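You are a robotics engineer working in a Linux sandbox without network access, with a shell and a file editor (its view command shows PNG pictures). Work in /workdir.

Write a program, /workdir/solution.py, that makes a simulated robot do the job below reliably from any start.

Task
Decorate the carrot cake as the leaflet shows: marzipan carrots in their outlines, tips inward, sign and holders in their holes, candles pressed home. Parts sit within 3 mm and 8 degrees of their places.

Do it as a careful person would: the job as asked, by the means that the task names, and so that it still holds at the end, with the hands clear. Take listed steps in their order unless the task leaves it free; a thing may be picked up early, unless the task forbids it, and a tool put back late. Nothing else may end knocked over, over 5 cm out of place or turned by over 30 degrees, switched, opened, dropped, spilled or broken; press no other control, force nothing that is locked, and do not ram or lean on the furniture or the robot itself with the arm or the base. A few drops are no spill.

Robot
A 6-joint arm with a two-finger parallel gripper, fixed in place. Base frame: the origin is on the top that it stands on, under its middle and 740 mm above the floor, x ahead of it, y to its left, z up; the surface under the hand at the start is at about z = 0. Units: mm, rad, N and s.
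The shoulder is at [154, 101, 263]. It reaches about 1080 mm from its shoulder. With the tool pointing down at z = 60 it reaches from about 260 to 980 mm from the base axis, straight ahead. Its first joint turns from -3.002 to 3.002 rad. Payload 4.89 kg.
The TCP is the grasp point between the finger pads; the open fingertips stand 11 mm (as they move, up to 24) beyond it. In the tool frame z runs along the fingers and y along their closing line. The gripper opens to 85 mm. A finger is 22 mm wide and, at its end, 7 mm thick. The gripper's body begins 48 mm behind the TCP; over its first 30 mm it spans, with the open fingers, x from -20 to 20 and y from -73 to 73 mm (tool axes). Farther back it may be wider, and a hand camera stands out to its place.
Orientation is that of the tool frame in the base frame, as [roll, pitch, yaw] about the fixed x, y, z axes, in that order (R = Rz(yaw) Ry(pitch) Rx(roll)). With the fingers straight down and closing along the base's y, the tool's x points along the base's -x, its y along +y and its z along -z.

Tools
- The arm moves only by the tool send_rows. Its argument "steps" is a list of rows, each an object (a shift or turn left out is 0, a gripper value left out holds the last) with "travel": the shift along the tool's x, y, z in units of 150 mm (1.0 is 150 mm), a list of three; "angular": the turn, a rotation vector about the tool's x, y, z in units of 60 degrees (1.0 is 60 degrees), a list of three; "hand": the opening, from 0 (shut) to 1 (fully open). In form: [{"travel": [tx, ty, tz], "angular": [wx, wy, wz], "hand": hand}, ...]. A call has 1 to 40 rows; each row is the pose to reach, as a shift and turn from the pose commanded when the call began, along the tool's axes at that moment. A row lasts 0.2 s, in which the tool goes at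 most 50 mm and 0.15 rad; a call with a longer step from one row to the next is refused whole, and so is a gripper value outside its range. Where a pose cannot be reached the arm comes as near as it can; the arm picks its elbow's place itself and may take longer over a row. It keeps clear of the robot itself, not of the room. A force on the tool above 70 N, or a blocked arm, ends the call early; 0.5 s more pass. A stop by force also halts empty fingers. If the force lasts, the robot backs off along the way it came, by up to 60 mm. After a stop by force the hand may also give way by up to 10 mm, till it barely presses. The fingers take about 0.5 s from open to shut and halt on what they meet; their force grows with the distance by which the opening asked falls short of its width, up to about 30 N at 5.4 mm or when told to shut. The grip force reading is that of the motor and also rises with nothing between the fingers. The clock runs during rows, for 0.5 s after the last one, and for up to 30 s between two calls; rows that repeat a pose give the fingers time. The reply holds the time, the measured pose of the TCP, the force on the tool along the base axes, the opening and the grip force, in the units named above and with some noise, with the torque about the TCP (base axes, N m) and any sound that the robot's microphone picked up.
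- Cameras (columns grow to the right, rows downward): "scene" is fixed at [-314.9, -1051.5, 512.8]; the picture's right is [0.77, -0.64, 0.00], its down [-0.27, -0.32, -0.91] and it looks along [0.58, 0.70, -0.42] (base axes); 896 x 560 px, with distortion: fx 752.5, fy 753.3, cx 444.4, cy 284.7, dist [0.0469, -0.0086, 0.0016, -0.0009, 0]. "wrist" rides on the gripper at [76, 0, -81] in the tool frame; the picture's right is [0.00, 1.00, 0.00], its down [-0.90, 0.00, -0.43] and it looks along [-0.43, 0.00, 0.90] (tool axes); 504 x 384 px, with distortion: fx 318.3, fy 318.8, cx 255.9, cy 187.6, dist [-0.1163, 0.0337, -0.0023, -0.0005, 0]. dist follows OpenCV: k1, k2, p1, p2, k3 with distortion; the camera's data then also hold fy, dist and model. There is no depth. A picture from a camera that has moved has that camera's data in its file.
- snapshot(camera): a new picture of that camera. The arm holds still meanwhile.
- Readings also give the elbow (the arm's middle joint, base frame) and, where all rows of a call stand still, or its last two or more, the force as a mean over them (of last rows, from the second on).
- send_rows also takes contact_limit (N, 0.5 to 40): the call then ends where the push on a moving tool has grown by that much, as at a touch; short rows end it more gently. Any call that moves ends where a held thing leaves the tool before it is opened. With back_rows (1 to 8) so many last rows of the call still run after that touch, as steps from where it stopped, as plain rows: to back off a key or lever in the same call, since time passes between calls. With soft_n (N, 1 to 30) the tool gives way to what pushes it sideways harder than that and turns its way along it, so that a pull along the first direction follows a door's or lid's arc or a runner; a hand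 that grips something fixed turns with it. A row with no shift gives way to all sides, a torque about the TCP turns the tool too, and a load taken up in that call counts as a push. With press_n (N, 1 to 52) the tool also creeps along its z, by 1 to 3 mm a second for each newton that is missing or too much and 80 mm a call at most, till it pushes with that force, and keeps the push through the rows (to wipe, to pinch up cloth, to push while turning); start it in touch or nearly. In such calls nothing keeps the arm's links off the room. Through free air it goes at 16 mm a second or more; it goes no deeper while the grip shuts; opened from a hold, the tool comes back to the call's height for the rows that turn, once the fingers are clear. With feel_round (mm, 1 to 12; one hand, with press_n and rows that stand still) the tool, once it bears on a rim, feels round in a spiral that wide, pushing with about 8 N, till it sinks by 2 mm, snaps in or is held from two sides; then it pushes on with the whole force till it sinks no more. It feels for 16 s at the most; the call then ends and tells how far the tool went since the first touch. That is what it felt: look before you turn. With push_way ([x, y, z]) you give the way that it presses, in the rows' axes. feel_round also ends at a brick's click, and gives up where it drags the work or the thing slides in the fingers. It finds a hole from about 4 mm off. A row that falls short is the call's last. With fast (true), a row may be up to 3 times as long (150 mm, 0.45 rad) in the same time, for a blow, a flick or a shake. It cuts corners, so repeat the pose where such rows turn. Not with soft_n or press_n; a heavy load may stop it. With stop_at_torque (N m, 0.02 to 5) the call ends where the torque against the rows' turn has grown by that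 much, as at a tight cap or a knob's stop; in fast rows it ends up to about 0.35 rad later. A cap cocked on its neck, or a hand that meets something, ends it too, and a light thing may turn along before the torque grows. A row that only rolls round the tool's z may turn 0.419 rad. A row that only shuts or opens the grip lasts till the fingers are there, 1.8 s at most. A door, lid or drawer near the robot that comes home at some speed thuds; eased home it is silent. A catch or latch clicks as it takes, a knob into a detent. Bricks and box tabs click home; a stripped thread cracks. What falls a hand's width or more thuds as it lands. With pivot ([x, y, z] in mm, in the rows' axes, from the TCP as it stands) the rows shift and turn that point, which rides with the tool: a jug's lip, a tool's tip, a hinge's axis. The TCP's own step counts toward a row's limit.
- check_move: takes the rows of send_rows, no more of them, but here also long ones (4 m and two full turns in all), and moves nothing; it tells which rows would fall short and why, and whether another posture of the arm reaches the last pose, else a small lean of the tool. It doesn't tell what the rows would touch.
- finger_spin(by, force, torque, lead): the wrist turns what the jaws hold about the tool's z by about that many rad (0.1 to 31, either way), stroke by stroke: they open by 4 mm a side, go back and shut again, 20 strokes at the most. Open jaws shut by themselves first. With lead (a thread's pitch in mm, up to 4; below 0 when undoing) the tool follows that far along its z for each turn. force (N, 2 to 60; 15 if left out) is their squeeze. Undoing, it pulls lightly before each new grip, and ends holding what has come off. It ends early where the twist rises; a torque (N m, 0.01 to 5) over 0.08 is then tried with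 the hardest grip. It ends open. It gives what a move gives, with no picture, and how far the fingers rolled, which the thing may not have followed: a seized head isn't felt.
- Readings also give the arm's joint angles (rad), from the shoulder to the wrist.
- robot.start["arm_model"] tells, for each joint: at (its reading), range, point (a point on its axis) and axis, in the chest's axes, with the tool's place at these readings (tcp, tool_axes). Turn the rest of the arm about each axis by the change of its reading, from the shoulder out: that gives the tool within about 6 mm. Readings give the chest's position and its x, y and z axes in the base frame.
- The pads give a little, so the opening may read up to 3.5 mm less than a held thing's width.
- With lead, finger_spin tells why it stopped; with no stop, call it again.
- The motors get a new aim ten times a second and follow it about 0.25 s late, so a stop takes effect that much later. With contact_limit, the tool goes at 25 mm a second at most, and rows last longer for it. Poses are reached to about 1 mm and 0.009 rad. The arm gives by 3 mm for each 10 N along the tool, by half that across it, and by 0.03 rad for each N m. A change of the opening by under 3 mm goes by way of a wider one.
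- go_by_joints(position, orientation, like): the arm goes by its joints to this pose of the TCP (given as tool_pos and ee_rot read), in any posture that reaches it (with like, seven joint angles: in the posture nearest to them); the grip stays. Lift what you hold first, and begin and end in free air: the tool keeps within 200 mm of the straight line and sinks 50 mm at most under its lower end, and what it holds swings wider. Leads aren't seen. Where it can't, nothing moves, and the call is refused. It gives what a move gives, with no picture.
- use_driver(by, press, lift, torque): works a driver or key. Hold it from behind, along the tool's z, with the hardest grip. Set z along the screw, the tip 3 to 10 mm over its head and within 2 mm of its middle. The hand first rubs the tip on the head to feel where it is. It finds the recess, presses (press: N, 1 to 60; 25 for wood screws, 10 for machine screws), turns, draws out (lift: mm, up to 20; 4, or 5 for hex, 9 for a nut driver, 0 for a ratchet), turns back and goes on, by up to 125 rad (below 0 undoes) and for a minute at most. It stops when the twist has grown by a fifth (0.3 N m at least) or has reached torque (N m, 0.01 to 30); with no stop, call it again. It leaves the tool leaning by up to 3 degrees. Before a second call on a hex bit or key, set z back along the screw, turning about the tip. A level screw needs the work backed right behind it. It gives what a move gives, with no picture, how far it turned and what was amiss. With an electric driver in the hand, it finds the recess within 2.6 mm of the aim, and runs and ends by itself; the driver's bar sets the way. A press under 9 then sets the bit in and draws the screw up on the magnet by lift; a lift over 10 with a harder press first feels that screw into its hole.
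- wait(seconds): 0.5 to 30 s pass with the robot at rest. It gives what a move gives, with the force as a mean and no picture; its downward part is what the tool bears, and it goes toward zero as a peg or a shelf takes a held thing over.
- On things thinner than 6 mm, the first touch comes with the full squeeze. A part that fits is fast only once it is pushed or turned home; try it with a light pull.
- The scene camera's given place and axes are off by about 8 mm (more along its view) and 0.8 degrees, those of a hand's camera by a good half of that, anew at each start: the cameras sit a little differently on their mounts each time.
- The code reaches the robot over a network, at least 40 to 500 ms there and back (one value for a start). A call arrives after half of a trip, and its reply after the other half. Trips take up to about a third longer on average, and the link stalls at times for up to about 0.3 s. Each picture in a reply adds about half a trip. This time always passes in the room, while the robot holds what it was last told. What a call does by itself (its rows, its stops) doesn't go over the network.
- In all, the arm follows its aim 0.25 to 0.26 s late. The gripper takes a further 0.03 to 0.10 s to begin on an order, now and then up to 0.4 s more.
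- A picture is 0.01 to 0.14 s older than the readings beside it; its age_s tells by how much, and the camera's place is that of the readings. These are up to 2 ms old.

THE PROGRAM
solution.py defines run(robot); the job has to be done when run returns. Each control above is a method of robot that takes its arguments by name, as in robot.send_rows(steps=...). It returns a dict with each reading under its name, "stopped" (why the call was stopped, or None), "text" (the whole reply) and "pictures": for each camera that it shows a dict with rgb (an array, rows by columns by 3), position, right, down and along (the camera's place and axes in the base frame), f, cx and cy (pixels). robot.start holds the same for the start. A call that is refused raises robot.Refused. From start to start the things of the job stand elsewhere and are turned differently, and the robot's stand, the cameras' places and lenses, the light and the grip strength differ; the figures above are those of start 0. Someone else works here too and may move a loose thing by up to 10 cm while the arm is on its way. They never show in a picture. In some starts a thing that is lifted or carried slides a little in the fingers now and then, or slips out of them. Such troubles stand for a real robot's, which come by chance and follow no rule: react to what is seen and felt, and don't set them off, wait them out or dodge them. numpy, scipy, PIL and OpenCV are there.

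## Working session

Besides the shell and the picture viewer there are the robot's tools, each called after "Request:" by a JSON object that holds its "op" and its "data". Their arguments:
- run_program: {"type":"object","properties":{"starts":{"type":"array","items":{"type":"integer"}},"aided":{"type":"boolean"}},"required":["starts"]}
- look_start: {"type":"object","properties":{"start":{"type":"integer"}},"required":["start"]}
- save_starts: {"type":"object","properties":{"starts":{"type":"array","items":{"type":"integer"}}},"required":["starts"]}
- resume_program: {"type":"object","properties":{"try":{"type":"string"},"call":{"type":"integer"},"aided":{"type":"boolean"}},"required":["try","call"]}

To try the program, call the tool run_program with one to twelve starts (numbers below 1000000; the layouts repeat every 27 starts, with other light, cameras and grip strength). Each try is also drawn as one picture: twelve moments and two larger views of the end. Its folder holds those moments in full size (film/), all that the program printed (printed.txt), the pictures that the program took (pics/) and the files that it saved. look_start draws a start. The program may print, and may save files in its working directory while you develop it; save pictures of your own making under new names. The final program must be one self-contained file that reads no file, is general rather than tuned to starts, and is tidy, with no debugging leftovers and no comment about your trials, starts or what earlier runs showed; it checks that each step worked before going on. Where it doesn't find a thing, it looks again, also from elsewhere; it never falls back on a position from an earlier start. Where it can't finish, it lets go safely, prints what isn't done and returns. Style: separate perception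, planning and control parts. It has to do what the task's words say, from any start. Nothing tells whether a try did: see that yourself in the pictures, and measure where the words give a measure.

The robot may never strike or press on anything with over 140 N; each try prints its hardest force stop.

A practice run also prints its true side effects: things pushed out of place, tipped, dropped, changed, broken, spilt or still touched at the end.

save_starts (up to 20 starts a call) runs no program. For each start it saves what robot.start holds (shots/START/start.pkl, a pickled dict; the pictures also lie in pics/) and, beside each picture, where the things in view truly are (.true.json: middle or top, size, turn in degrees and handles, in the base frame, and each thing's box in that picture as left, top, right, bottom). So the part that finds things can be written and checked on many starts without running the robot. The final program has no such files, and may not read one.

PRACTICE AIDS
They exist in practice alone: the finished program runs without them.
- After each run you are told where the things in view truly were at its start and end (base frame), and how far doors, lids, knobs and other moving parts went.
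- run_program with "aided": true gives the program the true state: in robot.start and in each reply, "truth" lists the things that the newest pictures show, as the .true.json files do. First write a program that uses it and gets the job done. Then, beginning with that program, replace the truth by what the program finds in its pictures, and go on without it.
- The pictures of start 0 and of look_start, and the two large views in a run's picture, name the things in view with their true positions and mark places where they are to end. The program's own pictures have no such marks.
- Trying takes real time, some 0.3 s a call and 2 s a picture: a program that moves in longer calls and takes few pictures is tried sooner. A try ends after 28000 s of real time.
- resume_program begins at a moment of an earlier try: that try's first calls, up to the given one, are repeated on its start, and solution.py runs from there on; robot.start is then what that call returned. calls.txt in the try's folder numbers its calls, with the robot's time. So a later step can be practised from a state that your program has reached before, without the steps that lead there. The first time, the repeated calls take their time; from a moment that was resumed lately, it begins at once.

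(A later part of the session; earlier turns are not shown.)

View /workdir/runs/002_start1/pics/000_scene.png

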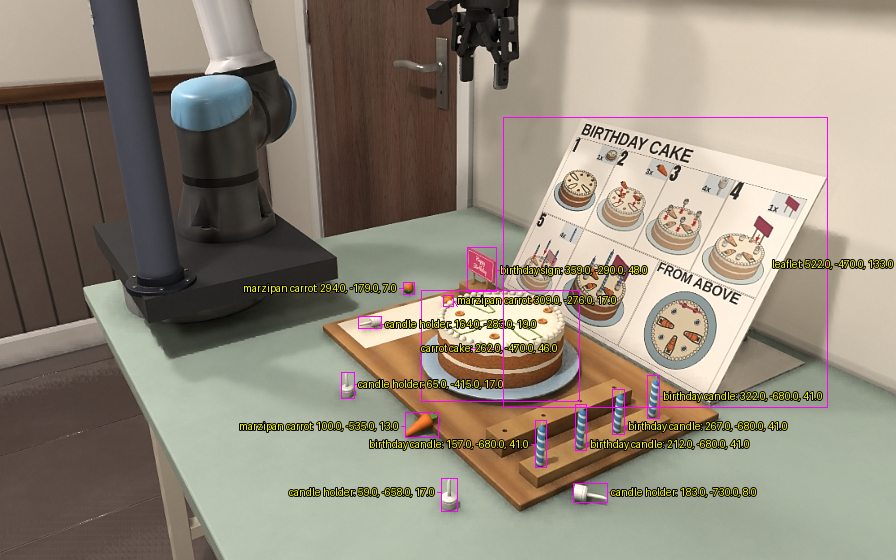

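```bash
cd /workdir; python3 -c "
import json,pickle
for s in range(27):
    d=json.load(open(f'shots/{s}/pics/000_scene.true.json'))
    st=pickle.load(open(f'shots/{s}/start.pkl','rb'))
    print('---',s,st['tool_pos'],st['ee_rot'],st['pictures']['scene']['position'],st['chest position'])
    c=[]
    for t in d['things']:
        if t['name']=='birthday candle': c.append((t['centre'],t['tilt'])); continue
        print('  ',t['name'],t['centre'],t['size'],t['yaw'],t['tilt'],t['foot_top_z'], '' if 'box' in t else 'NOBOX')
    print('   candles',c)
"
```

```text
--- 0 [509.1, -234.8, 327.2] [3.141, 0.0, -3.141] [ -314.9 -1051.5   512.8] [0.0, 0.2, 263.0]
   carrot cake [212.0, -470.0, 46.0] [209.0, 209.0, 72.0] -90.0 0 [10.0, 82.0] 
   candle holder [-37.0, -366.0, 8.0] [16.0, 16.0, 33.0] 68.0 90 [-2.0, 18.0] 
   candle holder [-14.0, -423.0, 17.0] [16.0, 16.0, 33.0] 20.0 180 [0.0, 33.0] 
   candle holder [330.0, -646.0, 18.0] [16.0, 16.0, 33.0] 18.0 92 [10.0, 27.0] 
   candle holder [73.0, -492.0, 18.0] [16.0, 16.0, 33.0] 50.0 92 [10.0, 27.0] 
   marzipan carrot [73.0, -430.0, 17.0] [44.0, 16.0, 13.0] -79.0 0 [10.0, 23.0] 
   marzipan carrot [220.0, -300.0, 17.0] [44.0, 16.0, 13.0] -173.0 0 [10.0, 24.0] 
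   marzipan carrot [357.0, -175.0, 7.0] [44.0, 16.0, 13.0] -18.0 0 [0.0, 13.0] 
   birthday sign [309.0, -290.0, 48.0] [70.0, 4.0, 76.0] -90.0 2 [10.0, 86.0] 
   leaflet [472.0, -470.0, 133.0] [420.0, 193.0, 265.0] -90.0 0 [0.0, 265.0] 
   candles [([107.0, -680.0, 41.0], 0), ([162.0, -680.0, 41.0], 0), ([217.0, -680.0, 41.0], 0), ([272.0, -680.0, 41.0], 0)]
--- 1 [436.7, -178.0, 330.3] [-3.14, 0.0, -3.14] [ -272.4 -1164.8   506.9] [0.1, 0.1, 262.9]
   carrot cake [262.0, -470.0, 46.0] [209.0, 209.0, 72.0] -90.0 0 [10.0, 82.0] 
   candle holder [164.0, -283.0, 19.0] [16.0, 16.0, 33.0] 89.0 92 [10.0, 27.0] 
   candle holder [65.0, -415.0, 17.0] [16.0, 16.0, 33.0] 1.0 180 [0.0, 33.0] 
   candle holder [59.0, -658.0, 17.0] [16.0, 16.0, 33.0] -32.0 180 [0.0, 33.0] 
   candle holder [183.0, -730.0, 8.0] [16.0, 16.0, 33.0] 38.0 90 [-2.0, 18.0] 
   marzipan carrot [100.0, -535.0, 13.0] [44.0, 16.0, 13.0] -7.0 18 [0.0, 26.0] 
   marzipan carrot [294.0, -179.0, 7.0] [44.0, 16.0, 13.0] -131.0 0 [0.0, 13.0] 
   marzipan carrot [309.0, -276.0, 17.0] [44.0, 16.0, 13.0] -134.0 0 [10.0, 24.0] 
   birthday sign [359.0, -290.0, 48.0] [70.0, 4.0, 76.0] -90.0 3 [10.0, 86.0] 
   leaflet [522.0, -470.0, 133.0] [420.0, 193.0, 265.0] -90.0 0 [0.0, 265.0] 
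   candles [([157.0, -680.0, 41.0], 0), ([212.0, -680.0, 41.0], 0), ([267.0, -680.0, 41.0], 0), ([322.0, -680.0, 41.0], 0)]
--- 2 [62.7, -432.4, 320.9] [3.141, 0.0, 3.141] [-357.6 -991.8  372.7] [0.1, 0.0, 263.0]
   carrot cake [266.0, -412.0, 46.0] [209.0, 209.0, 72.0] 12.0 0 [10.0, 82.0] 
   candle holder [339.0, -701.0, 17.0] [16.0, 16.0, 33.0] 180.0 0 [0.0, 33.0] 
   candle holder [152.0, -462.0, 17.0] [16.0, 16.0, 33.0] -58.0 180 [0.0, 33.0] 
   candle holder [451.0, -561.0, 18.0] [16.0, 16.0, 33.0] 168.0 92 [10.0, 27.0] 
   candle holder [434.0, -456.0, 18.0] [16.0, 16.0, 33.0] -84.0 92 [10.0, 27.0] 
   marzipan carrot [186.0, -214.0, 17.0] [44.0, 16.0, 13.0] 172.0 0 [10.0, 24.0] 
   marzipan carrot [396.0, -138.0, 7.0] [44.0, 16.0, 13.0] -5.0 0 [0.0, 13.0] 
   marzipan carrot [301.0, -214.0, 17.0] [44.0, 16.0, 13.0] 47.0 0 [10.0, 24.0] 
   birthday sign [409.0, -240.0, 48.0] [70.0, 4.0, 76.0] -90.0 3 [10.0, 86.0] 
   cake board [312.0, -420.0, 16.0] [470.0, 300.0, 31.0] -90.0 0 [0.0, 31.0] 
   candles [([207.0, -630.0, 41.0], 0), ([262.0, -630.0, 41.0], 0), ([317.0, -630.0, 41.0], 0), ([372.0, -630.0, 41.0], 0)]
--- 3 [400.9, -348.5, 317.6] [-3.141, 0.0, 3.141] [  596.7 -1017.6   540.2] [0.0, 0.1, 263.0]
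   carrot cake [534.0, -142.0, 46.0] [209.0, 209.0, 72.0] -43.0 0 [10.0, 82.0] 
   candle holder [560.0, -400.0, 12.0] [16.0, 16.0, 33.0] -54.0 108 [0.0, 25.0] 
   candle holder [763.0, -195.0, 18.0] [16.0, 16.0, 33.0] 41.0 92 [10.0, 27.0] 
   candle holder [715.0, -206.0, 18.0] [16.0, 16.0, 33.0] -123.0 92 [10.0, 27.0] 
   candle holder [697.0, -312.0, 8.0] [16.0, 16.0, 33.0] 132.0 90 [-3.0, 19.0] 
   marzipan carrot [378.0, -268.0, 7.0] [44.0, 16.0, 13.0] 143.0 0 [0.0, 13.0] 
   marzipan carrot [257.0, -197.0, 7.0] [44.0, 16.0, 13.0] 32.0 0 [0.0, 13.0] 
   marzipan carrot [334.0, -20.0, 17.0] [44.0, 16.0, 13.0] 80.0 0 [10.0, 24.0] 
   birthday sign [459.0, 48.0, 48.0] [70.0, 4.0, 76.0] -45.0 3 [10.0, 86.0] 
   cake board [518.0, -147.0, 16.0] [470.0, 300.0, 31.0] -45.0 0 [0.0, 31.0] 
   candles [([592.0, -370.0, 41.0], 0), ([631.0, -331.0, 41.0], 0), ([670.0, -292.0, 41.0], 0), ([709.0, -253.0, 41.0], 0)]
--- 4 [596.1, -77.7, 347.9] [-3.142, 0.0, 3.141] [  433.2 -1065.2   330. ] [-0.1, -0.0, 263.1]
   carrot cake [517.0, -172.0, 46.0] [209.0, 209.0, 72.0] -41.0 0 [10.0, 82.0] 
   candle holder [675.0, -401.0, 17.0] [16.0, 16.0, 33.0] -164.0 1 [0.0, 33.0] 
   candle holder [756.0, -280.0, 8.0] [16.0, 16.0, 33.0] 110.0 90 [-2.0, 18.0] 
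   candle holder [265.0, -214.0, 8.0] [16.0, 16.0, 33.0] 27.0 90 [-3.0, 19.0] 
   candle holder [526.0, -389.0, 17.0] [16.0, 16.0, 33.0] -60.0 180 [0.0, 33.0] 
   marzipan carrot [413.0, -304.0, 7.0] [44.0, 16.0, 13.0] 91.0 0 [0.0, 13.0] 
   marzipan carrot [365.0, 13.0, 17.0] [44.0, 16.0, 13.0] -175.0 0 [10.0, 24.0] 
   marzipan carrot [354.0, 104.0, 7.0] [44.0, 16.0, 13.0] -114.0 0 [0.0, 13.0] 
   birthday sign [459.0, 48.0, 48.0] [70.0, 4.0, 76.0] -45.0 3 [10.0, 86.0] 
   leaflet [701.0, 37.0, 133.0] [420.0, 193.0, 265.0] -45.0 0 [0.0, 265.0] 
   cake board [518.0, -147.0, 16.0] [470.0, 300.0, 31.0] -45.0 0 [0.0, 31.0] 
   candles [([592.0, -370.0, 41.0], 0), ([631.0, -331.0, 41.0], 0), ([670.0, -292.0, 41.0], 0), ([709.0, -253.0, 41.0], 0)]
--- 5 [102.4, -583.4, 290.3] [-3.142, 0.0, 3.141] [ -180.6 -1216.4   495.2] [-0.0, -0.0, 262.9]
   carrot cake [312.0, -420.0, 46.0] [209.0, 209.0, 72.0] -90.0 0 [10.0, 82.0] 
   candle holder [383.0, -799.0, 8.0] [16.0, 16.0, 33.0] -152.0 92 [0.0, 17.0] 
   candle holder [153.0, -564.0, 8.0] [16.0, 16.0, 33.0] -7.0 90 [-3.0, 19.0] 
   candle holder [101.0, -544.0, 8.0] [16.0, 16.0, 33.0] 125.0 90 [-1.0, 17.0] 
   candle holder [263.0, -532.0, 18.0] [16.0, 16.0, 33.0] 1.0 90 [8.0, 28.0] 
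   marzipan carrot [320.0, -178.0, 13.0] [44.0, 16.0, 13.0] 138.0 40 [-6.0, 32.0] 
   marzipan carrot [401.0, -102.0, 7.0] [44.0, 16.0, 13.0] 165.0 0 [0.0, 13.0] 
   marzipan carrot [171.0, -363.0, 17.0] [44.0, 16.0, 13.0] -17.0 0 [10.0, 23.0] 
   birthday sign [409.0, -240.0, 48.0] [70.0, 4.0, 76.0] -90.0 3 [10.0, 86.0] 
   cake board [312.0, -420.0, 16.0] [470.0, 300.0, 31.0] -90.0 0 [0.0, 31.0] 
   candles [([207.0, -630.0, 41.0], 0), ([262.0, -630.0, 41.0], 0), ([317.0, -630.0, 41.0], 0), ([372.0, -630.0, 41.0], 0)]
--- 6 [534.2, -334.8, 302.6] [-3.141, 0.0, -3.142] [ -290.6 -1196.8   358.8] [-0.1, -0.0, 262.9]
   carrot cake [262.0, -470.0, 46.0] [209.0, 209.0, 72.0] -90.0 0 [10.0, 82.0] 
   candle holder [94.0, -730.0, 8.0] [16.0, 16.0, 33.0] -22.0 90 [-2.0, 18.0] 
   candle holder [382.0, -666.0, 18.0] [16.0, 16.0, 33.0] 75.0 92 [10.0, 27.0] 
   candle holder [310.0, -813.0, 17.0] [16.0, 16.0, 33.0] -125.0 180 [0.0, 33.0] 
   candle holder [123.0, -537.0, 18.0] [16.0, 16.0, 33.0] 74.0 92 [10.0, 27.0] 
   marzipan carrot [100.0, -423.0, 11.0] [44.0, 16.0, 13.0] -126.0 33 [-4.0, 27.0] 
   marzipan carrot [171.0, -263.0, 17.0] [44.0, 16.0, 13.0] -174.0 0 [10.0, 24.0] 
   marzipan carrot [252.0, -301.0, 17.0] [44.0, 16.0, 13.0] -115.0 0 [10.0, 24.0] 
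   birthday sign [359.0, -290.0, 48.0] [70.0, 4.0, 76.0] -90.0 3 [10.0, 86.0] 
   leaflet [525.0, -468.0, 133.0] [420.0, 193.0, 265.0] -89.0 0 [0.0, 265.0] 
   cake board [262.0, -470.0, 16.0] [470.0, 300.0, 31.0] -90.0 0 [0.0, 31.0] 
   candles [([157.0, -680.0, 41.0], 0), ([212.0, -680.0, 41.0], 0), ([267.0, -680.0, 41.0], 0), ([322.0, -680.0, 41.0], 0)]
--- 7 [470.2, -169.9, 298.1] [3.142, 0.0, 3.141] [ 790.8 -951.1  506.9] [-0.0, -0.1, 263.1]
   carrot cake [518.0, -147.0, 46.0] [209.0, 209.0, 72.0] -45.0 0 [10.0, 82.0] 
   candle holder [778.0, -314.0, 17.0] [16.0, 16.0, 33.0] -33.0 1 [0.0, 33.0] 
   candle holder [579.0, -14.0, 18.0] [16.0, 16.0, 33.0] 114.0 90 [9.0, 27.0] 
   candle holder [756.0, -272.0, 8.0] [16.0, 16.0, 33.0] -91.0 92 [0.0, 17.0] 
   candle holder [709.0, -356.0, 17.0] [16.0, 16.0, 33.0] -71.0 180 [0.0, 33.0] 
   marzipan carrot [337.0, -225.0, 7.0] [44.0, 16.0, 13.0] 138.0 0 [0.0, 13.0] 
   marzipan carrot [291.0, -173.0, 7.0] [44.0, 16.0, 13.0] -39.0 0 [0.0, 13.0] 
   marzipan carrot [386.0, 50.0, 17.0] [44.0, 16.0, 13.0] -175.0 0 [10.0, 23.0] 
   birthday sign [459.0, 48.0, 48.0] [70.0, 4.0, 76.0] -45.0 3 [10.0, 86.0] 
   cake board [518.0, -147.0, 16.0] [470.0, 300.0, 31.0] -45.0 0 [0.0, 31.0] 
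   leaflet [701.0, 37.0, 133.0] [420.0, 193.0, 265.0] -45.0 0 [0.0, 265.0] 
   candles [([592.0, -370.0, 41.0], 0), ([631.0, -331.0, 41.0], 0), ([670.0, -292.0, 41.0], 0), ([709.0, -253.0, 41.0], 0)]
--- 8 [164.2, -507.1, 296.1] [-3.142, 0.0, 3.141] [1162.9  288.7  388.3] [0.0, -0.0, 262.9]
   carrot cake [485.0, -191.0, 46.0] [209.0, 209.0, 72.0] 97.0 0 [10.0, 82.0] 
   candle holder [404.0, -399.0, 18.0] [16.0, 16.0, 33.0] 24.0 92 [10.0, 27.0] 
   candle holder [254.0, -445.0, 19.0] [16.0, 16.0, 33.0] -72.0 97 [9.0, 29.0] 
   candle holder [197.0, -313.0, 17.0] [16.0, 16.0, 33.0] 155.0 180 [0.0, 33.0] 
   candle holder [161.0, -315.0, 8.0] [16.0, 16.0, 33.0] -111.0 90 [-2.0, 18.0] 
   marzipan carrot [777.0, -400.0, 7.0] [44.0, 16.0, 13.0] -73.0 0 [0.0, 13.0] 
   marzipan carrot [660.0, -154.0, 7.0] [44.0, 16.0, 13.0] 1.0 68 [-5.0, 19.0] 
   marzipan carrot [724.0, -240.0, 7.0] [44.0, 16.0, 13.0] -92.0 0 [0.0, 13.0] 
   birthday sign [660.0, -409.0, 48.0] [70.0, 4.0, 76.0] -180.0 3 [10.0, 86.0] 
   leaflet [480.0, -572.0, 133.0] [420.0, 193.0, 265.0] 180.0 0 [0.0, 265.0] 
   candles [([270.0, -207.0, 41.0], 0), ([270.0, -262.0, 41.0], 0), ([270.0, -317.0, 41.0], 0), ([270.0, -372.0, 41.0], 0)]
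--- 9 [10.0, -521.5, 371.4] [-3.141, 0.0, 3.141] [ -567.6 -1387.3   449.3] [0.0, 0.1, 263.2]
   carrot cake [100.0, -450.0, 46.0] [209.0, 209.0, 72.0] 7.0 0 [10.0, 82.0] 
   candle holder [159.0, -639.0, 18.0] [16.0, 16.0, 33.0] 79.0 92 [10.0, 27.0] 
   candle holder [24.0, -579.0, 17.0] [16.0, 16.0, 33.0] 33.0 180 [0.0, 33.0] 
   candle holder [215.0, -707.0, 10.0] [16.0, 16.0, 33.0] -25.0 99 [-2.0, 23.0] 
   candle holder [345.0, -316.0, 18.0] [16.0, 16.0, 33.0] -161.0 92 [10.0, 27.0] 
   marzipan carrot [62.0, -305.0, 17.0] [44.0, 16.0, 13.0] -151.0 1 [10.0, 24.0] 
   marzipan carrot [327.0, -485.0, 17.0] [44.0, 16.0, 13.0] -133.0 0 [10.0, 23.0] 
   marzipan carrot [262.0, -571.0, 17.0] [44.0, 16.0, 13.0] 100.0 0 [10.0, 23.0] 
   birthday sign [301.0, -282.0, 48.0] [70.0, 4.0, 76.0] -89.0 3 [10.0, 86.0] 
   cake board [208.0, -464.0, 16.0] [470.0, 300.0, 31.0] -89.0 0 [0.0, 31.0] 
   candles [([108.0, -676.0, 41.0], 0), ([163.0, -675.0, 41.0], 0), ([218.0, -674.0, 41.0], 0), ([273.0, -673.0, 41.0], 0)]
--- 10 [265.1, -413.2, 372.3] [3.142, 0.0, 3.141] [-342.3 -972.3  462.5] [-0.1, -0.0, 263.0]
   carrot cake [140.0, -344.0, 44.0] [209.0, 209.0, 72.0] 98.0 6 [-5.0, 92.0] 
   candle holder [362.0, -636.0, 17.0] [16.0, 16.0, 33.0] -29.0 1 [0.0, 33.0] 
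   candle holder [422.0, -581.0, 18.0] [16.0, 16.0, 33.0] 151.0 92 [10.0, 27.0] 
   candle holder [368.0, -428.0, 18.0] [16.0, 16.0, 33.0] -180.0 92 [10.0, 27.0] 
   candle holder [311.0, -312.0, 18.0] [16.0, 16.0, 33.0] 0.0 92 [10.0, 27.0] 
   marzipan carrot [422.0, -349.0, 17.0] [44.0, 16.0, 13.0] 42.0 0 [10.0, 23.0] 
   marzipan carrot [330.0, -467.0, 17.0] [44.0, 16.0, 13.0] 115.0 0 [10.0, 23.0] 
   marzipan carrot [390.0, -281.0, 17.0] [44.0, 16.0, 13.0] -48.0 0 [10.0, 23.0] 
   birthday sign [409.0, -190.0, 48.0] [70.0, 4.0, 76.0] -90.0 3 [10.0, 86.0] 
   cake board [312.0, -370.0, 16.0] [470.0, 300.0, 31.0] -90.0 0 [0.0, 31.0] 
   leaflet [572.0, -370.0, 133.0] [420.0, 193.0, 265.0] -90.0 0 [0.0, 265.0] 
   candles [([207.0, -580.0, 41.0], 0), ([262.0, -580.0, 41.0], 0), ([317.0, -580.0, 41.0], 0), ([372.0, -580.0, 41.0], 0)]
--- 11 [467.7, -275.5, 278.3] [3.141, 0.0, 3.141] [  787.9 -1434.5   421.5] [0.2, 0.0, 263.0]
   carrot cake [447.0, -218.0, 46.0] [209.0, 209.0, 72.0] -45.0 0 [10.0, 82.0] 
   candle holder [284.0, -121.0, 19.0] [16.0, 16.0, 33.0] -37.0 92 [10.0, 27.0] 
   candle holder [537.0, -117.0, 18.0] [16.0, 16.0, 33.0] 4.0 92 [10.0, 27.0] 
   candle holder [705.0, -452.0, 8.0] [16.0, 16.0, 33.0] 75.0 90 [-2.0, 18.0] 
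   candle holder [317.0, -352.0, 17.0] [16.0, 16.0, 33.0] -171.0 1 [0.0, 33.0] 
   marzipan carrot [401.0, -423.0, 7.0] [44.0, 16.0, 13.0] 2.0 0 [0.0, 13.0] 
   marzipan carrot [342.0, -313.0, 17.0] [44.0, 16.0, 13.0] 133.0 0 [10.0, 23.0] 
   birthday sign [388.0, -22.0, 48.0] [70.0, 4.0, 76.0] -45.0 2 [10.0, 86.0] 
   cake board [447.0, -218.0, 16.0] [470.0, 300.0, 31.0] -45.0 0 [0.0, 31.0] 
   leaflet [631.0, -34.0, 133.0] [420.0, 193.0, 265.0] -45.0 0 [0.0, 265.0] 
   candles [([521.0, -441.0, 41.0], 0), ([560.0, -402.0, 41.0], 0), ([599.0, -363.0, 41.0], 0), ([638.0, -324.0, 41.0], 0)]
--- 12 [433.5, -286.3, 293.5] [3.141, 0.0, 3.141] [1294.1   53.   439.1] [0.1, 0.2, 263.2]
   carrot cake [530.0, -138.0, 44.0] [209.0, 209.0, 72.0] -170.0 6 [-5.0, 92.0] 
   candle holder [289.0, -123.0, 17.0] [16.0, 16.0, 33.0] 48.0 0 [0.0, 33.0] 
   candle holder [119.0, -392.0, 8.0] [16.0, 16.0, 33.0] 116.0 90 [-3.0, 19.0] 
   candle holder [469.0, -309.0, 18.0] [16.0, 16.0, 33.0] -128.0 92 [10.0, 27.0] 
   candle holder [214.0, -377.0, 8.0] [16.0, 16.0, 33.0] -170.0 90 [-2.0, 18.0] 
   marzipan carrot [780.0, -437.0, 7.0] [44.0, 16.0, 13.0] -11.0 0 [0.0, 13.0] 
   marzipan carrot [772.0, -201.0, 7.0] [44.0, 16.0, 13.0] -139.0 0 [0.0, 13.0] 
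   marzipan carrot [588.0, -434.0, 17.0] [44.0, 16.0, 13.0] 20.0 0 [10.0, 23.0] 
   birthday sign [660.0, -409.0, 48.0] [70.0, 4.0, 76.0] -180.0 3 [10.0, 86.0] 
   cake board [480.0, -312.0, 16.0] [470.0, 300.0, 31.0] -180.0 0 [0.0, 31.0] 
   leaflet [480.0, -572.0, 133.0] [420.0, 193.0, 265.0] 180.0 0 [0.0, 265.0] 
   candles [([270.0, -207.0, 41.0], 0), ([270.0, -262.0, 41.0], 0), ([270.0, -317.0, 41.0], 0), ([270.0, -372.0, 41.0], 0)]
--- 13 [494.9, 171.1, 282.5] [-3.142, 0.0, -3.141] [926.  893.7 476.1] [-0.1, -0.2, 263.1]
   carrot cake [560.0, 119.0, 46.0] [209.0, 209.0, 72.0] -135.0 0 [10.0, 82.0] 
   candle holder [310.0, -22.0, 17.0] [16.0, 16.0, 33.0] -128.0 180 [0.0, 33.0] 
   candle holder [474.0, 237.0, 18.0] [16.0, 16.0, 33.0] -157.0 90 [8.0, 28.0] 
   candle holder [463.0, -154.0, 17.0] [16.0, 16.0, 33.0] -102.0 180 [0.0, 33.0] 
   candle holder [194.0, 62.0, 8.0] [16.0, 16.0, 33.0] 122.0 90 [-2.0, 18.0] 
   marzipan carrot [777.0, 282.0, 7.0] [44.0, 16.0, 13.0] 55.0 0 [0.0, 13.0] 
   marzipan carrot [507.0, 415.0, 7.0] [44.0, 16.0, 13.0] 84.0 0 [0.0, 13.0] 
   marzipan carrot [595.0, 294.0, 17.0] [44.0, 16.0, 13.0] 84.0 0 [10.0, 24.0] 
   birthday sign [756.0, 178.0, 48.0] [70.0, 4.0, 76.0] -135.0 3 [10.0, 86.0] 
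   cake board [560.0, 119.0, 16.0] [470.0, 300.0, 31.0] -135.0 0 [0.0, 31.0] 
   leaflet [744.0, -65.0, 133.0] [420.0, 193.0, 265.0] -135.0 0 [0.0, 265.0] 
   candles [([337.0, 45.0, 41.0], 0), ([376.0, 6.0, 41.0], 0), ([415.0, -33.0, 41.0], 0), ([454.0, -72.0, 41.0], 0)]
--- 14 [90.7, -458.0, 364.6] [-3.141, 0.0, 3.142] [   43.3 -1282.3   487.6] [-0.1, -0.2, 263.0]
   carrot cake [312.0, -420.0, 46.0] [209.0, 209.0, 72.0] -90.0 0 [10.0, 82.0] 
   candle holder [287.0, -602.0, 18.0] [16.0, 16.0, 33.0] -109.0 92 [10.0, 27.0] 
   candle holder [382.0, -750.0, 8.0] [16.0, 16.0, 33.0] 61.0 92 [0.0, 17.0] 
   candle holder [442.0, -335.0, 18.0] [16.0, 16.0, 33.0] 110.0 92 [10.0, 27.0] 
   candle holder [181.0, -458.0, 18.0] [16.0, 16.0, 33.0] -179.0 92 [10.0, 27.0] 
   marzipan carrot [66.0, -251.0, 7.0] [44.0, 16.0, 13.0] -110.0 0 [0.0, 13.0] 
   marzipan carrot [88.0, -474.0, 7.0] [44.0, 16.0, 13.0] -43.0 0 [0.0, 13.0] 
   marzipan carrot [251.0, -234.0, 17.0] [44.0, 16.0, 13.0] 60.0 0 [10.0, 24.0] 
   birthday sign [409.0, -240.0, 48.0] [70.0, 4.0, 76.0] -90.0 2 [10.0, 86.0] 
   cake board [312.0, -420.0, 16.0] [470.0, 300.0, 31.0] -90.0 0 [0.0, 31.0] 
   candles [([207.0, -630.0, 41.0], 0), ([262.0, -630.0, 41.0], 0), ([317.0, -630.0, 41.0], 0), ([372.0, -630.0, 41.0], 0)]
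--- 15 [566.6, -153.2, 373.9] [-3.142, 0.0, -3.142] [  727.8 -1072.    411.2] [0.1, 0.2, 263.1]
   carrot cake [482.0, -182.0, 46.0] [209.0, 209.0, 72.0] -45.0 0 [10.0, 82.0] 
   candle holder [654.0, -162.0, 18.0] [16.0, 16.0, 33.0] 26.0 92 [10.0, 27.0] 
   candle holder [476.0, -425.0, 8.0] [16.0, 16.0, 33.0] -152.0 90 [-3.0, 19.0] 
   candle holder [395.0, -306.0, 12.0] [16.0, 16.0, 33.0] -37.0 108 [0.0, 25.0] 
   candle holder [668.0, -385.0, 8.0] [16.0, 16.0, 33.0] -13.0 90 [-2.0, 18.0] 
   marzipan carrot [325.0, -54.0, 17.0] [44.0, 16.0, 13.0] -167.0 0 [10.0, 24.0] 
   marzipan carrot [343.0, -389.0, 7.0] [44.0, 16.0, 13.0] 48.0 0 [0.0, 13.0] 
   marzipan carrot [331.0, -241.0, 17.0] [44.0, 16.0, 13.0] -15.0 0 [10.0, 23.0] 
   birthday sign [423.0, 13.0, 48.0] [70.0, 4.0, 76.0] -45.0 3 [10.0, 86.0] 
   leaflet [666.0, 1.0, 133.0] [420.0, 193.0, 265.0] -45.0 0 [0.0, 265.0] 
   cake board [482.0, -182.0, 16.0] [470.0, 300.0, 31.0] -45.0 0 [0.0, 31.0] 
   candles [([556.0, -405.0, 41.0], 0), ([595.0, -366.0, 41.0], 0), ([634.0, -327.0, 41.0], 0), ([673.0, -289.0, 41.0], 0)]
--- 16 [333.6, -348.9, 281.4] [-3.14, 0.0, -3.14] [ -626.2 -1302.9   486.2] [-0.1, 0.0, 263.1]
   carrot cake [212.0, -470.0, 46.0] [209.0, 209.0, 72.0] -90.0 0 [10.0, 82.0] 
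   candle holder [60.0, -324.0, 12.0] [16.0, 16.0, 33.0] 28.0 46 [-7.0, 30.0] 
   candle holder [54.0, -300.0, 8.0] [16.0, 16.0, 33.0] -15.0 90 [-2.0, 18.0] 
   candle holder [186.0, -737.0, 7.0] [16.0, 16.0, 33.0] -46.0 83 [-5.0, 19.0] 
   candle holder [274.0, -340.0, 18.0] [16.0, 16.0, 33.0] -78.0 92 [10.0, 27.0] NOBOX
   marzipan carrot [238.0, -150.0, 7.0] [44.0, 16.0, 13.0] -68.0 0 [0.0, 13.0] 
   marzipan carrot [311.0, -195.0, 7.0] [44.0, 16.0, 13.0] 175.0 0 [0.0, 13.0] 
   marzipan carrot [42.0, -516.0, 7.0] [44.0, 16.0, 13.0] 102.0 0 [0.0, 13.0] 
   birthday sign [309.0, -290.0, 48.0] [70.0, 4.0, 76.0] -90.0 3 [10.0, 86.0] 
   leaflet [472.0, -470.0, 133.0] [420.0, 193.0, 265.0] -90.0 0 [0.0, 265.0] 
   cake board [212.0, -470.0, 16.0] [470.0, 300.0, 31.0] -90.0 0 [0.0, 31.0] 
   candles [([107.0, -680.0, 41.0], 0), ([162.0, -680.0, 41.0], 0), ([217.0, -680.0, 41.0], 0), ([272.0, -680.0, 41.0], 0)]
--- 17 [-32.1, -559.4, 317.7] [3.142, 0.0, 3.142] [ -123.4 -1151.2   539.9] [0.0, 0.0, 263.0]
   carrot cake [207.0, -405.0, 46.0] [209.0, 209.0, 72.0] -174.0 0 [10.0, 82.0] 
   candle holder [246.0, -707.0, 8.0] [16.0, 16.0, 33.0] 99.0 90 [-2.0, 18.0] 
   candle holder [426.0, -702.0, 8.0] [16.0, 16.0, 33.0] -70.0 90 [-2.0, 18.0] 
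   candle holder [173.0, -717.0, 8.0] [16.0, 16.0, 33.0] -121.0 90 [-2.0, 18.0] 
   candle holder [347.0, -597.0, 18.0] [16.0, 16.0, 33.0] -48.0 90 [9.0, 27.0] 
   marzipan carrot [156.0, -574.0, 14.0] [44.0, 16.0, 13.0] 179.0 36 [-4.0, 32.0] 
   marzipan carrot [347.0, -200.0, 17.0] [44.0, 16.0, 13.0] 175.0 0 [10.0, 24.0] 
   marzipan carrot [305.0, -135.0, 7.0] [44.0, 16.0, 13.0] -13.0 0 [0.0, 13.0] 
   birthday sign [409.0, -240.0, 48.0] [70.0, 4.0, 76.0] -90.0 3 [10.0, 86.0] 
   candles [([207.0, -630.0, 41.0], 0), ([262.0, -630.0, 41.0], 0), ([317.0, -630.0, 41.0], 0), ([372.0, -630.0, 41.0], 0)]
--- 18 [447.4, -65.7, 301.5] [-3.14, 0.0, -3.138] [ -177.1 -1414.6   671.1] [-0.1, -0.0, 263.0]
   carrot cake [312.0, -420.0, 46.0] [209.0, 209.0, 72.0] -90.0 0 [10.0, 82.0] 
   candle holder [167.0, -516.0, 18.0] [16.0, 16.0, 33.0] -107.0 90 [9.0, 27.0] 
   candle holder [406.0, -606.0, 18.0] [16.0, 16.0, 33.0] -104.0 92 [10.0, 27.0] 
   candle holder [335.0, -289.0, 18.0] [16.0, 16.0, 33.0] 93.0 90 [7.0, 29.0] NOBOX
   candle holder [446.0, -647.0, 18.0] [16.0, 16.0, 33.0] 124.0 92 [10.0, 27.0] 
   marzipan carrot [154.0, -229.0, 7.0] [44.0, 16.0, 13.0] 89.0 68 [-5.0, 19.0] 
   marzipan carrot [440.0, -233.0, 17.0] [44.0, 16.0, 13.0] 92.0 0 [10.0, 23.0] 
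   marzipan carrot [182.0, -278.0, 17.0] [44.0, 16.0, 13.0] 172.0 1 [10.0, 24.0] 
   birthday sign [409.0, -240.0, 48.0] [70.0, 4.0, 76.0] -90.0 3 [10.0, 86.0] 
   leaflet [572.0, -420.0, 133.0] [420.0, 193.0, 265.0] -90.0 0 [0.0, 265.0] 
   candles [([207.0, -630.0, 41.0], 0), ([262.0, -630.0, 41.0], 0), ([317.0, -630.0, 41.0], 0), ([372.0, -630.0, 41.0], 0)]
--- 19 [35.2, -621.6, 309.9] [-3.141, 0.0, 3.142] [ -211.5 -1208.3   482.9] [0.1, 0.3, 262.8]
   carrot cake [212.0, -420.0, 46.0] [209.0, 209.0, 72.0] -90.0 0 [10.0, 82.0] 
   candle holder [63.0, -760.0, 8.0] [16.0, 16.0, 33.0] 166.0 90 [-3.0, 19.0] 
   candle holder [287.0, -771.0, 8.0] [16.0, 16.0, 33.0] 166.0 90 [-2.0, 18.0] 
   candle holder [353.0, -670.0, 17.0] [16.0, 16.0, 33.0] -137.0 180 [0.0, 33.0] 
   candle holder [105.0, -676.0, 8.0] [16.0, 16.0, 33.0] -98.0 90 [-2.0, 18.0] 
   marzipan carrot [-17.0, -423.0, 7.0] [44.0, 16.0, 13.0] -52.0 0 [0.0, 13.0] 
   marzipan carrot [351.0, -164.0, 7.0] [44.0, 16.0, 13.0] -33.0 0 [0.0, 13.0] 
   marzipan carrot [162.0, -147.0, 7.0] [44.0, 16.0, 13.0] -18.0 0 [0.0, 13.0] 
   birthday sign [309.0, -240.0, 48.0] [70.0, 4.0, 76.0] -90.0 2 [10.0, 86.0] 
   cake board [212.0, -420.0, 16.0] [470.0, 300.0, 31.0] -90.0 0 [0.0, 31.0] 
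   candles [([107.0, -630.0, 41.0], 0), ([162.0, -630.0, 41.0], 0), ([217.0, -630.0, 41.0], 0), ([272.0, -630.0, 41.0], 0)]
--- 20 [435.8, -272.6, 304.2] [3.141, 0.0, -3.141] [ -349.9 -1195.5   399.2] [-0.0, 0.1, 263.0]
   carrot cake [262.0, -470.0, 46.0] [209.0, 209.0, 72.0] -90.0 0 [10.0, 82.0] 
   candle holder [107.0, -387.0, 11.0] [16.0, 16.0, 33.0] -135.0 100 [-3.0, 25.0] 
   candle holder [220.0, -778.0, 17.0] [16.0, 16.0, 33.0] -66.0 2 [0.0, 33.0] 
   candle holder [-6.0, -526.0, 8.0] [16.0, 16.0, 33.0] 83.0 90 [-2.0, 18.0] 
   candle holder [55.0, -614.0, 17.0] [16.0, 16.0, 33.0] 168.0 180 [0.0, 33.0] 
   marzipan carrot [267.0, -330.0, 17.0] [44.0, 16.0, 13.0] -85.0 0 [10.0, 24.0] 
   marzipan carrot [93.0, -305.0, 5.0] [44.0, 16.0, 13.0] -105.0 164 [-7.0, 17.0] 
   marzipan carrot [105.0, -447.0, 13.0] [44.0, 16.0, 13.0] -132.0 43 [-6.0, 32.0] 
   birthday sign [359.0, -290.0, 48.0] [70.0, 4.0, 76.0] -90.0 3 [10.0, 86.0] 
   leaflet [522.0, -470.0, 133.0] [420.0, 193.0, 265.0] -90.0 0 [0.0, 265.0] 
   cake board [262.0, -470.0, 16.0] [470.0, 300.0, 31.0] -90.0 0 [0.0, 31.0] 
   candles [([157.0, -680.0, 41.0], 0), ([212.0, -680.0, 41.0], 0), ([267.0, -680.0, 41.0], 0), ([322.0, -680.0, 41.0], 0)]
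--- 21 [573.7, -37.6, 333.0] [-3.141, 0.0, 3.141] [ 881.7 -910.   395.9] [-0.0, -0.1, 262.9]
   carrot cake [429.0, -252.0, 46.0] [209.0, 209.0, 72.0] -139.0 0 [10.0, 82.0] 
   candle holder [563.0, -128.0, 18.0] [16.0, 16.0, 33.0] -66.0 92 [10.0, 27.0] 
   candle holder [232.0, -184.0, 17.0] [16.0, 16.0, 33.0] -56.0 180 [0.0, 33.0] 
   candle holder [681.0, -355.0, 17.0] [16.0, 16.0, 33.0] -27.0 1 [0.0, 33.0] 
   marzipan carrot [264.0, -162.0, 17.0] [44.0, 16.0, 13.0] 41.0 1 [10.0, 24.0] 
   marzipan carrot [413.0, 68.0, 17.0] [44.0, 16.0, 13.0] 109.0 0 [10.0, 23.0] 
   marzipan carrot [225.0, -77.0, 7.0] [44.0, 16.0, 13.0] -20.0 0 [0.0, 13.0] 
   birthday sign [423.0, 13.0, 48.0] [70.0, 4.0, 76.0] -45.0 3 [10.0, 86.0] 
   leaflet [666.0, 1.0, 133.0] [420.0, 193.0, 265.0] -45.0 0 [0.0, 265.0] 
   cake board [482.0, -182.0, 16.0] [470.0, 300.0, 31.0] -45.0 0 [0.0, 31.0] 
   candles [([556.0, -405.0, 41.0], 0), ([595.0, -366.0, 41.0], 0), ([634.0, -327.0, 41.0], 0), ([673.0, -289.0, 41.0], 0)]
--- 22 [636.7, -6.1, 321.5] [3.142, 0.0, 3.141] [ 472.4 -990.1  534.8] [-0.1, -0.1, 263.2]
   carrot cake [482.0, -112.0, 46.0] [209.0, 209.0, 72.0] -45.0 0 [10.0, 82.0] 
   candle holder [405.0, -329.0, 8.0] [16.0, 16.0, 33.0] -178.0 90 [-1.0, 17.0] 
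   candle holder [486.0, -451.0, 8.0] [16.0, 16.0, 33.0] -162.0 90 [-3.0, 19.0] 
   candle holder [761.0, -155.0, 17.0] [16.0, 16.0, 33.0] 29.0 180 [0.0, 33.0] 
   candle holder [690.0, -314.0, 8.0] [16.0, 16.0, 33.0] -69.0 90 [-2.0, 18.0] 
   marzipan carrot [248.0, -73.0, 17.0] [44.0, 16.0, 13.0] 122.0 0 [10.0, 23.0] 
   marzipan carrot [315.0, -195.0, 7.0] [44.0, 16.0, 13.0] 141.0 0 [0.0, 13.0] 
   marzipan carrot [393.0, 40.0, 17.0] [44.0, 16.0, 13.0] -12.0 0 [10.0, 24.0] 
   birthday sign [423.0, 84.0, 48.0] [70.0, 4.0, 76.0] -45.0 3 [10.0, 86.0] 
   leaflet [666.0, 72.0, 133.0] [420.0, 193.0, 265.0] -45.0 0 [0.0, 265.0] 
   cake board [482.0, -112.0, 16.0] [470.0, 300.0, 31.0] -45.0 0 [0.0, 31.0] 
   candles [([556.0, -334.0, 41.0], 0), ([595.0, -296.0, 41.0], 0), ([634.0, -257.0, 41.0], 0), ([673.0, -218.0, 41.0], 0)]
--- 23 [85.2, -494.0, 364.6] [-3.141, 0.0, 3.141] [ -503.8 -1354.4   589.9] [-0.2, 0.2, 263.1]
   carrot cake [282.0, -478.0, 46.0] [209.0, 209.0, 72.0] -170.0 0 [10.0, 82.0] 
   candle holder [240.0, -781.0, 17.0] [16.0, 16.0, 33.0] 151.0 180 [0.0, 33.0] 
   candle holder [298.0, -803.0, 8.0] [16.0, 16.0, 33.0] 152.0 90 [-2.0, 18.0] 
   candle holder [453.0, -520.0, 18.0] [16.0, 16.0, 33.0] -165.0 92 [10.0, 27.0] 
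   candle holder [29.0, -714.0, 8.0] [16.0, 16.0, 33.0] -131.0 90 [-3.0, 19.0] 
   marzipan carrot [128.0, -296.0, 7.0] [44.0, 16.0, 13.0] -62.0 0 [0.0, 13.0] 
   marzipan carrot [327.0, -265.0, 17.0] [44.0, 16.0, 13.0] -50.0 0 [10.0, 24.0] 
   marzipan carrot [56.0, -487.0, 7.0] [44.0, 16.0, 13.0] -33.0 0 [0.0, 13.0] 
   birthday sign [409.0, -290.0, 48.0] [70.0, 4.0, 76.0] -90.0 3 [10.0, 86.0] 
   cake board [312.0, -470.0, 16.0] [470.0, 300.0, 31.0] -90.0 0 [0.0, 31.0] 
   candles [([207.0, -680.0, 41.0], 0), ([262.0, -680.0, 41.0], 0), ([317.0, -680.0, 41.0], 0), ([372.0, -680.0, 41.0], 0)]
--- 24 [624.9, -139.5, 299.8] [-3.142, 0.0, 3.141] [1202.3  198.6  390.1] [0.1, -0.2, 263.0]
   carrot cake [480.0, -312.0, 46.0] [209.0, 209.0, 72.0] -180.0 0 [10.0, 82.0] 
   candle holder [505.0, -107.0, 17.0] [16.0, 16.0, 33.0] 5.0 180 [0.0, 33.0] 
   candle holder [224.0, -418.0, 17.0] [16.0, 16.0, 33.0] 172.0 180 [0.0, 33.0] 
   candle holder [633.0, -367.0, 19.0] [16.0, 16.0, 33.0] 154.0 92 [10.0, 27.0] 
   candle holder [508.0, -70.0, 17.0] [16.0, 16.0, 33.0] 44.0 180 [0.0, 33.0] 
   marzipan carrot [655.0, -122.0, 7.0] [44.0, 16.0, 13.0] 159.0 0 [0.0, 13.0] 
   marzipan carrot [673.0, -215.0, 17.0] [44.0, 16.0, 13.0] 52.0 0 [10.0, 24.0] 
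   marzipan carrot [770.0, -405.0, 7.0] [44.0, 16.0, 13.0] 1.0 0 [0.0, 13.0] 
   birthday sign [660.0, -409.0, 48.0] [70.0, 4.0, 76.0] 180.0 3 [10.0, 86.0] 
   cake board [480.0, -312.0, 16.0] [470.0, 300.0, 31.0] -180.0 0 [0.0, 31.0] 
   candles [([270.0, -207.0, 41.0], 0), ([270.0, -262.0, 41.0], 0), ([270.0, -317.0, 41.0], 0), ([270.0, -372.0, 41.0], 0)]
--- 25 [369.4, -260.8, 375.0] [3.141, 0.0, -3.141] [ -206.7 -1015.4   524.2] [-0.0, 0.1, 263.1]
   carrot cake [308.0, -439.0, 46.0] [209.0, 209.0, 72.0] -107.0 0 [10.0, 82.0] 
   candle holder [114.0, -511.0, 17.0] [16.0, 16.0, 33.0] -68.0 1 [0.0, 33.0] 
   candle holder [238.0, -653.0, 18.0] [16.0, 16.0, 33.0] -89.0 92 [10.0, 27.0] 
   candle holder [167.0, -641.0, 18.0] [16.0, 16.0, 33.0] 147.0 92 [10.0, 27.0] 
   candle holder [144.0, -394.0, 8.0] [16.0, 16.0, 33.0] -49.0 90 [-1.0, 17.0] 
   marzipan carrot [308.0, -142.0, 7.0] [44.0, 16.0, 13.0] 148.0 0 [0.0, 13.0] 
   marzipan carrot [308.0, -252.0, 17.0] [44.0, 16.0, 13.0] -174.0 0 [10.0, 24.0] 
   marzipan carrot [156.0, -256.0, 14.0] [44.0, 16.0, 13.0] 164.0 37 [-5.0, 33.0] 
   birthday sign [409.0, -240.0, 48.0] [70.0, 4.0, 76.0] -90.0 3 [10.0, 86.0] 
   leaflet [572.0, -420.0, 133.0] [420.0, 193.0, 265.0] -90.0 0 [0.0, 265.0] 
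   cake board [312.0, -420.0, 16.0] [470.0, 300.0, 31.0] -90.0 0 [0.0, 31.0] 
   candles [([207.0, -630.0, 41.0], 0), ([262.0, -630.0, 41.0], 0), ([317.0, -630.0, 41.0], 0), ([372.0, -630.0, 41.0], 0)]
--- 26 [192.6, -533.7, 329.5] [3.141, 0.0, 3.142] [-9.000e-01 -1.228e+03  5.134e+02] [0.1, -0.0, 263.1]
   carrot cake [262.0, -470.0, 46.0] [209.0, 209.0, 72.0] -90.0 0 [10.0, 82.0] 
   candle holder [126.0, -660.0, 18.0] [16.0, 16.0, 33.0] -157.0 92 [10.0, 27.0] 
   candle holder [122.0, -699.0, 18.0] [16.0, 16.0, 33.0] 101.0 92 [10.0, 27.0] 
   candle holder [98.0, -594.0, 17.0] [16.0, 16.0, 33.0] -101.0 180 [0.0, 33.0] 
   candle holder [331.0, -725.0, 8.0] [16.0, 16.0, 33.0] 111.0 90 [-2.0, 18.0] 
   marzipan carrot [101.0, -312.0, 7.0] [44.0, 16.0, 13.0] -91.0 68 [-5.0, 19.0] 
   marzipan carrot [220.0, -290.0, 17.0] [44.0, 16.0, 13.0] -82.0 0 [10.0, 24.0] 
   marzipan carrot [121.0, -410.0, 17.0] [44.0, 16.0, 13.0] 108.0 0 [10.0, 23.0] 
   birthday sign [359.0, -290.0, 48.0] [70.0, 4.0, 76.0] -90.0 3 [10.0, 86.0] 
   cake board [262.0, -470.0, 16.0] [470.0, 300.0, 31.0] -90.0 0 [0.0, 31.0] 
   leaflet [522.0, -470.0, 133.0] [420.0, 193.0, 265.0] -90.0 0 [0.0, 265.0] 
   candles [([157.0, -680.0, 41.0], 0), ([212.0, -680.0, 41.0], 0), ([267.0, -680.0, 41.0], 0), ([322.0, -680.0, 41.0], 0)]
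```

```bash
cd /workdir; python3 -c "
from PIL import Image
for k in range(3):
    W=Image.new('RGB',(896*2,560*2))
    for i in range(4):
        s=2+k*4+i
        W.paste(Image.open(f'shots/{s}/pics/000_scene.png'),((i%2)*896,(i//2)*560))
    W.save(f'pics/m{k}.png')
im=Image.open('shots/0/pics/000_scene.png').crop((440,90,840,430)).resize((1600,1360),Image.LANCZOS); im.save('pics/leaf0.png')
"
```

```text
(no output)
```

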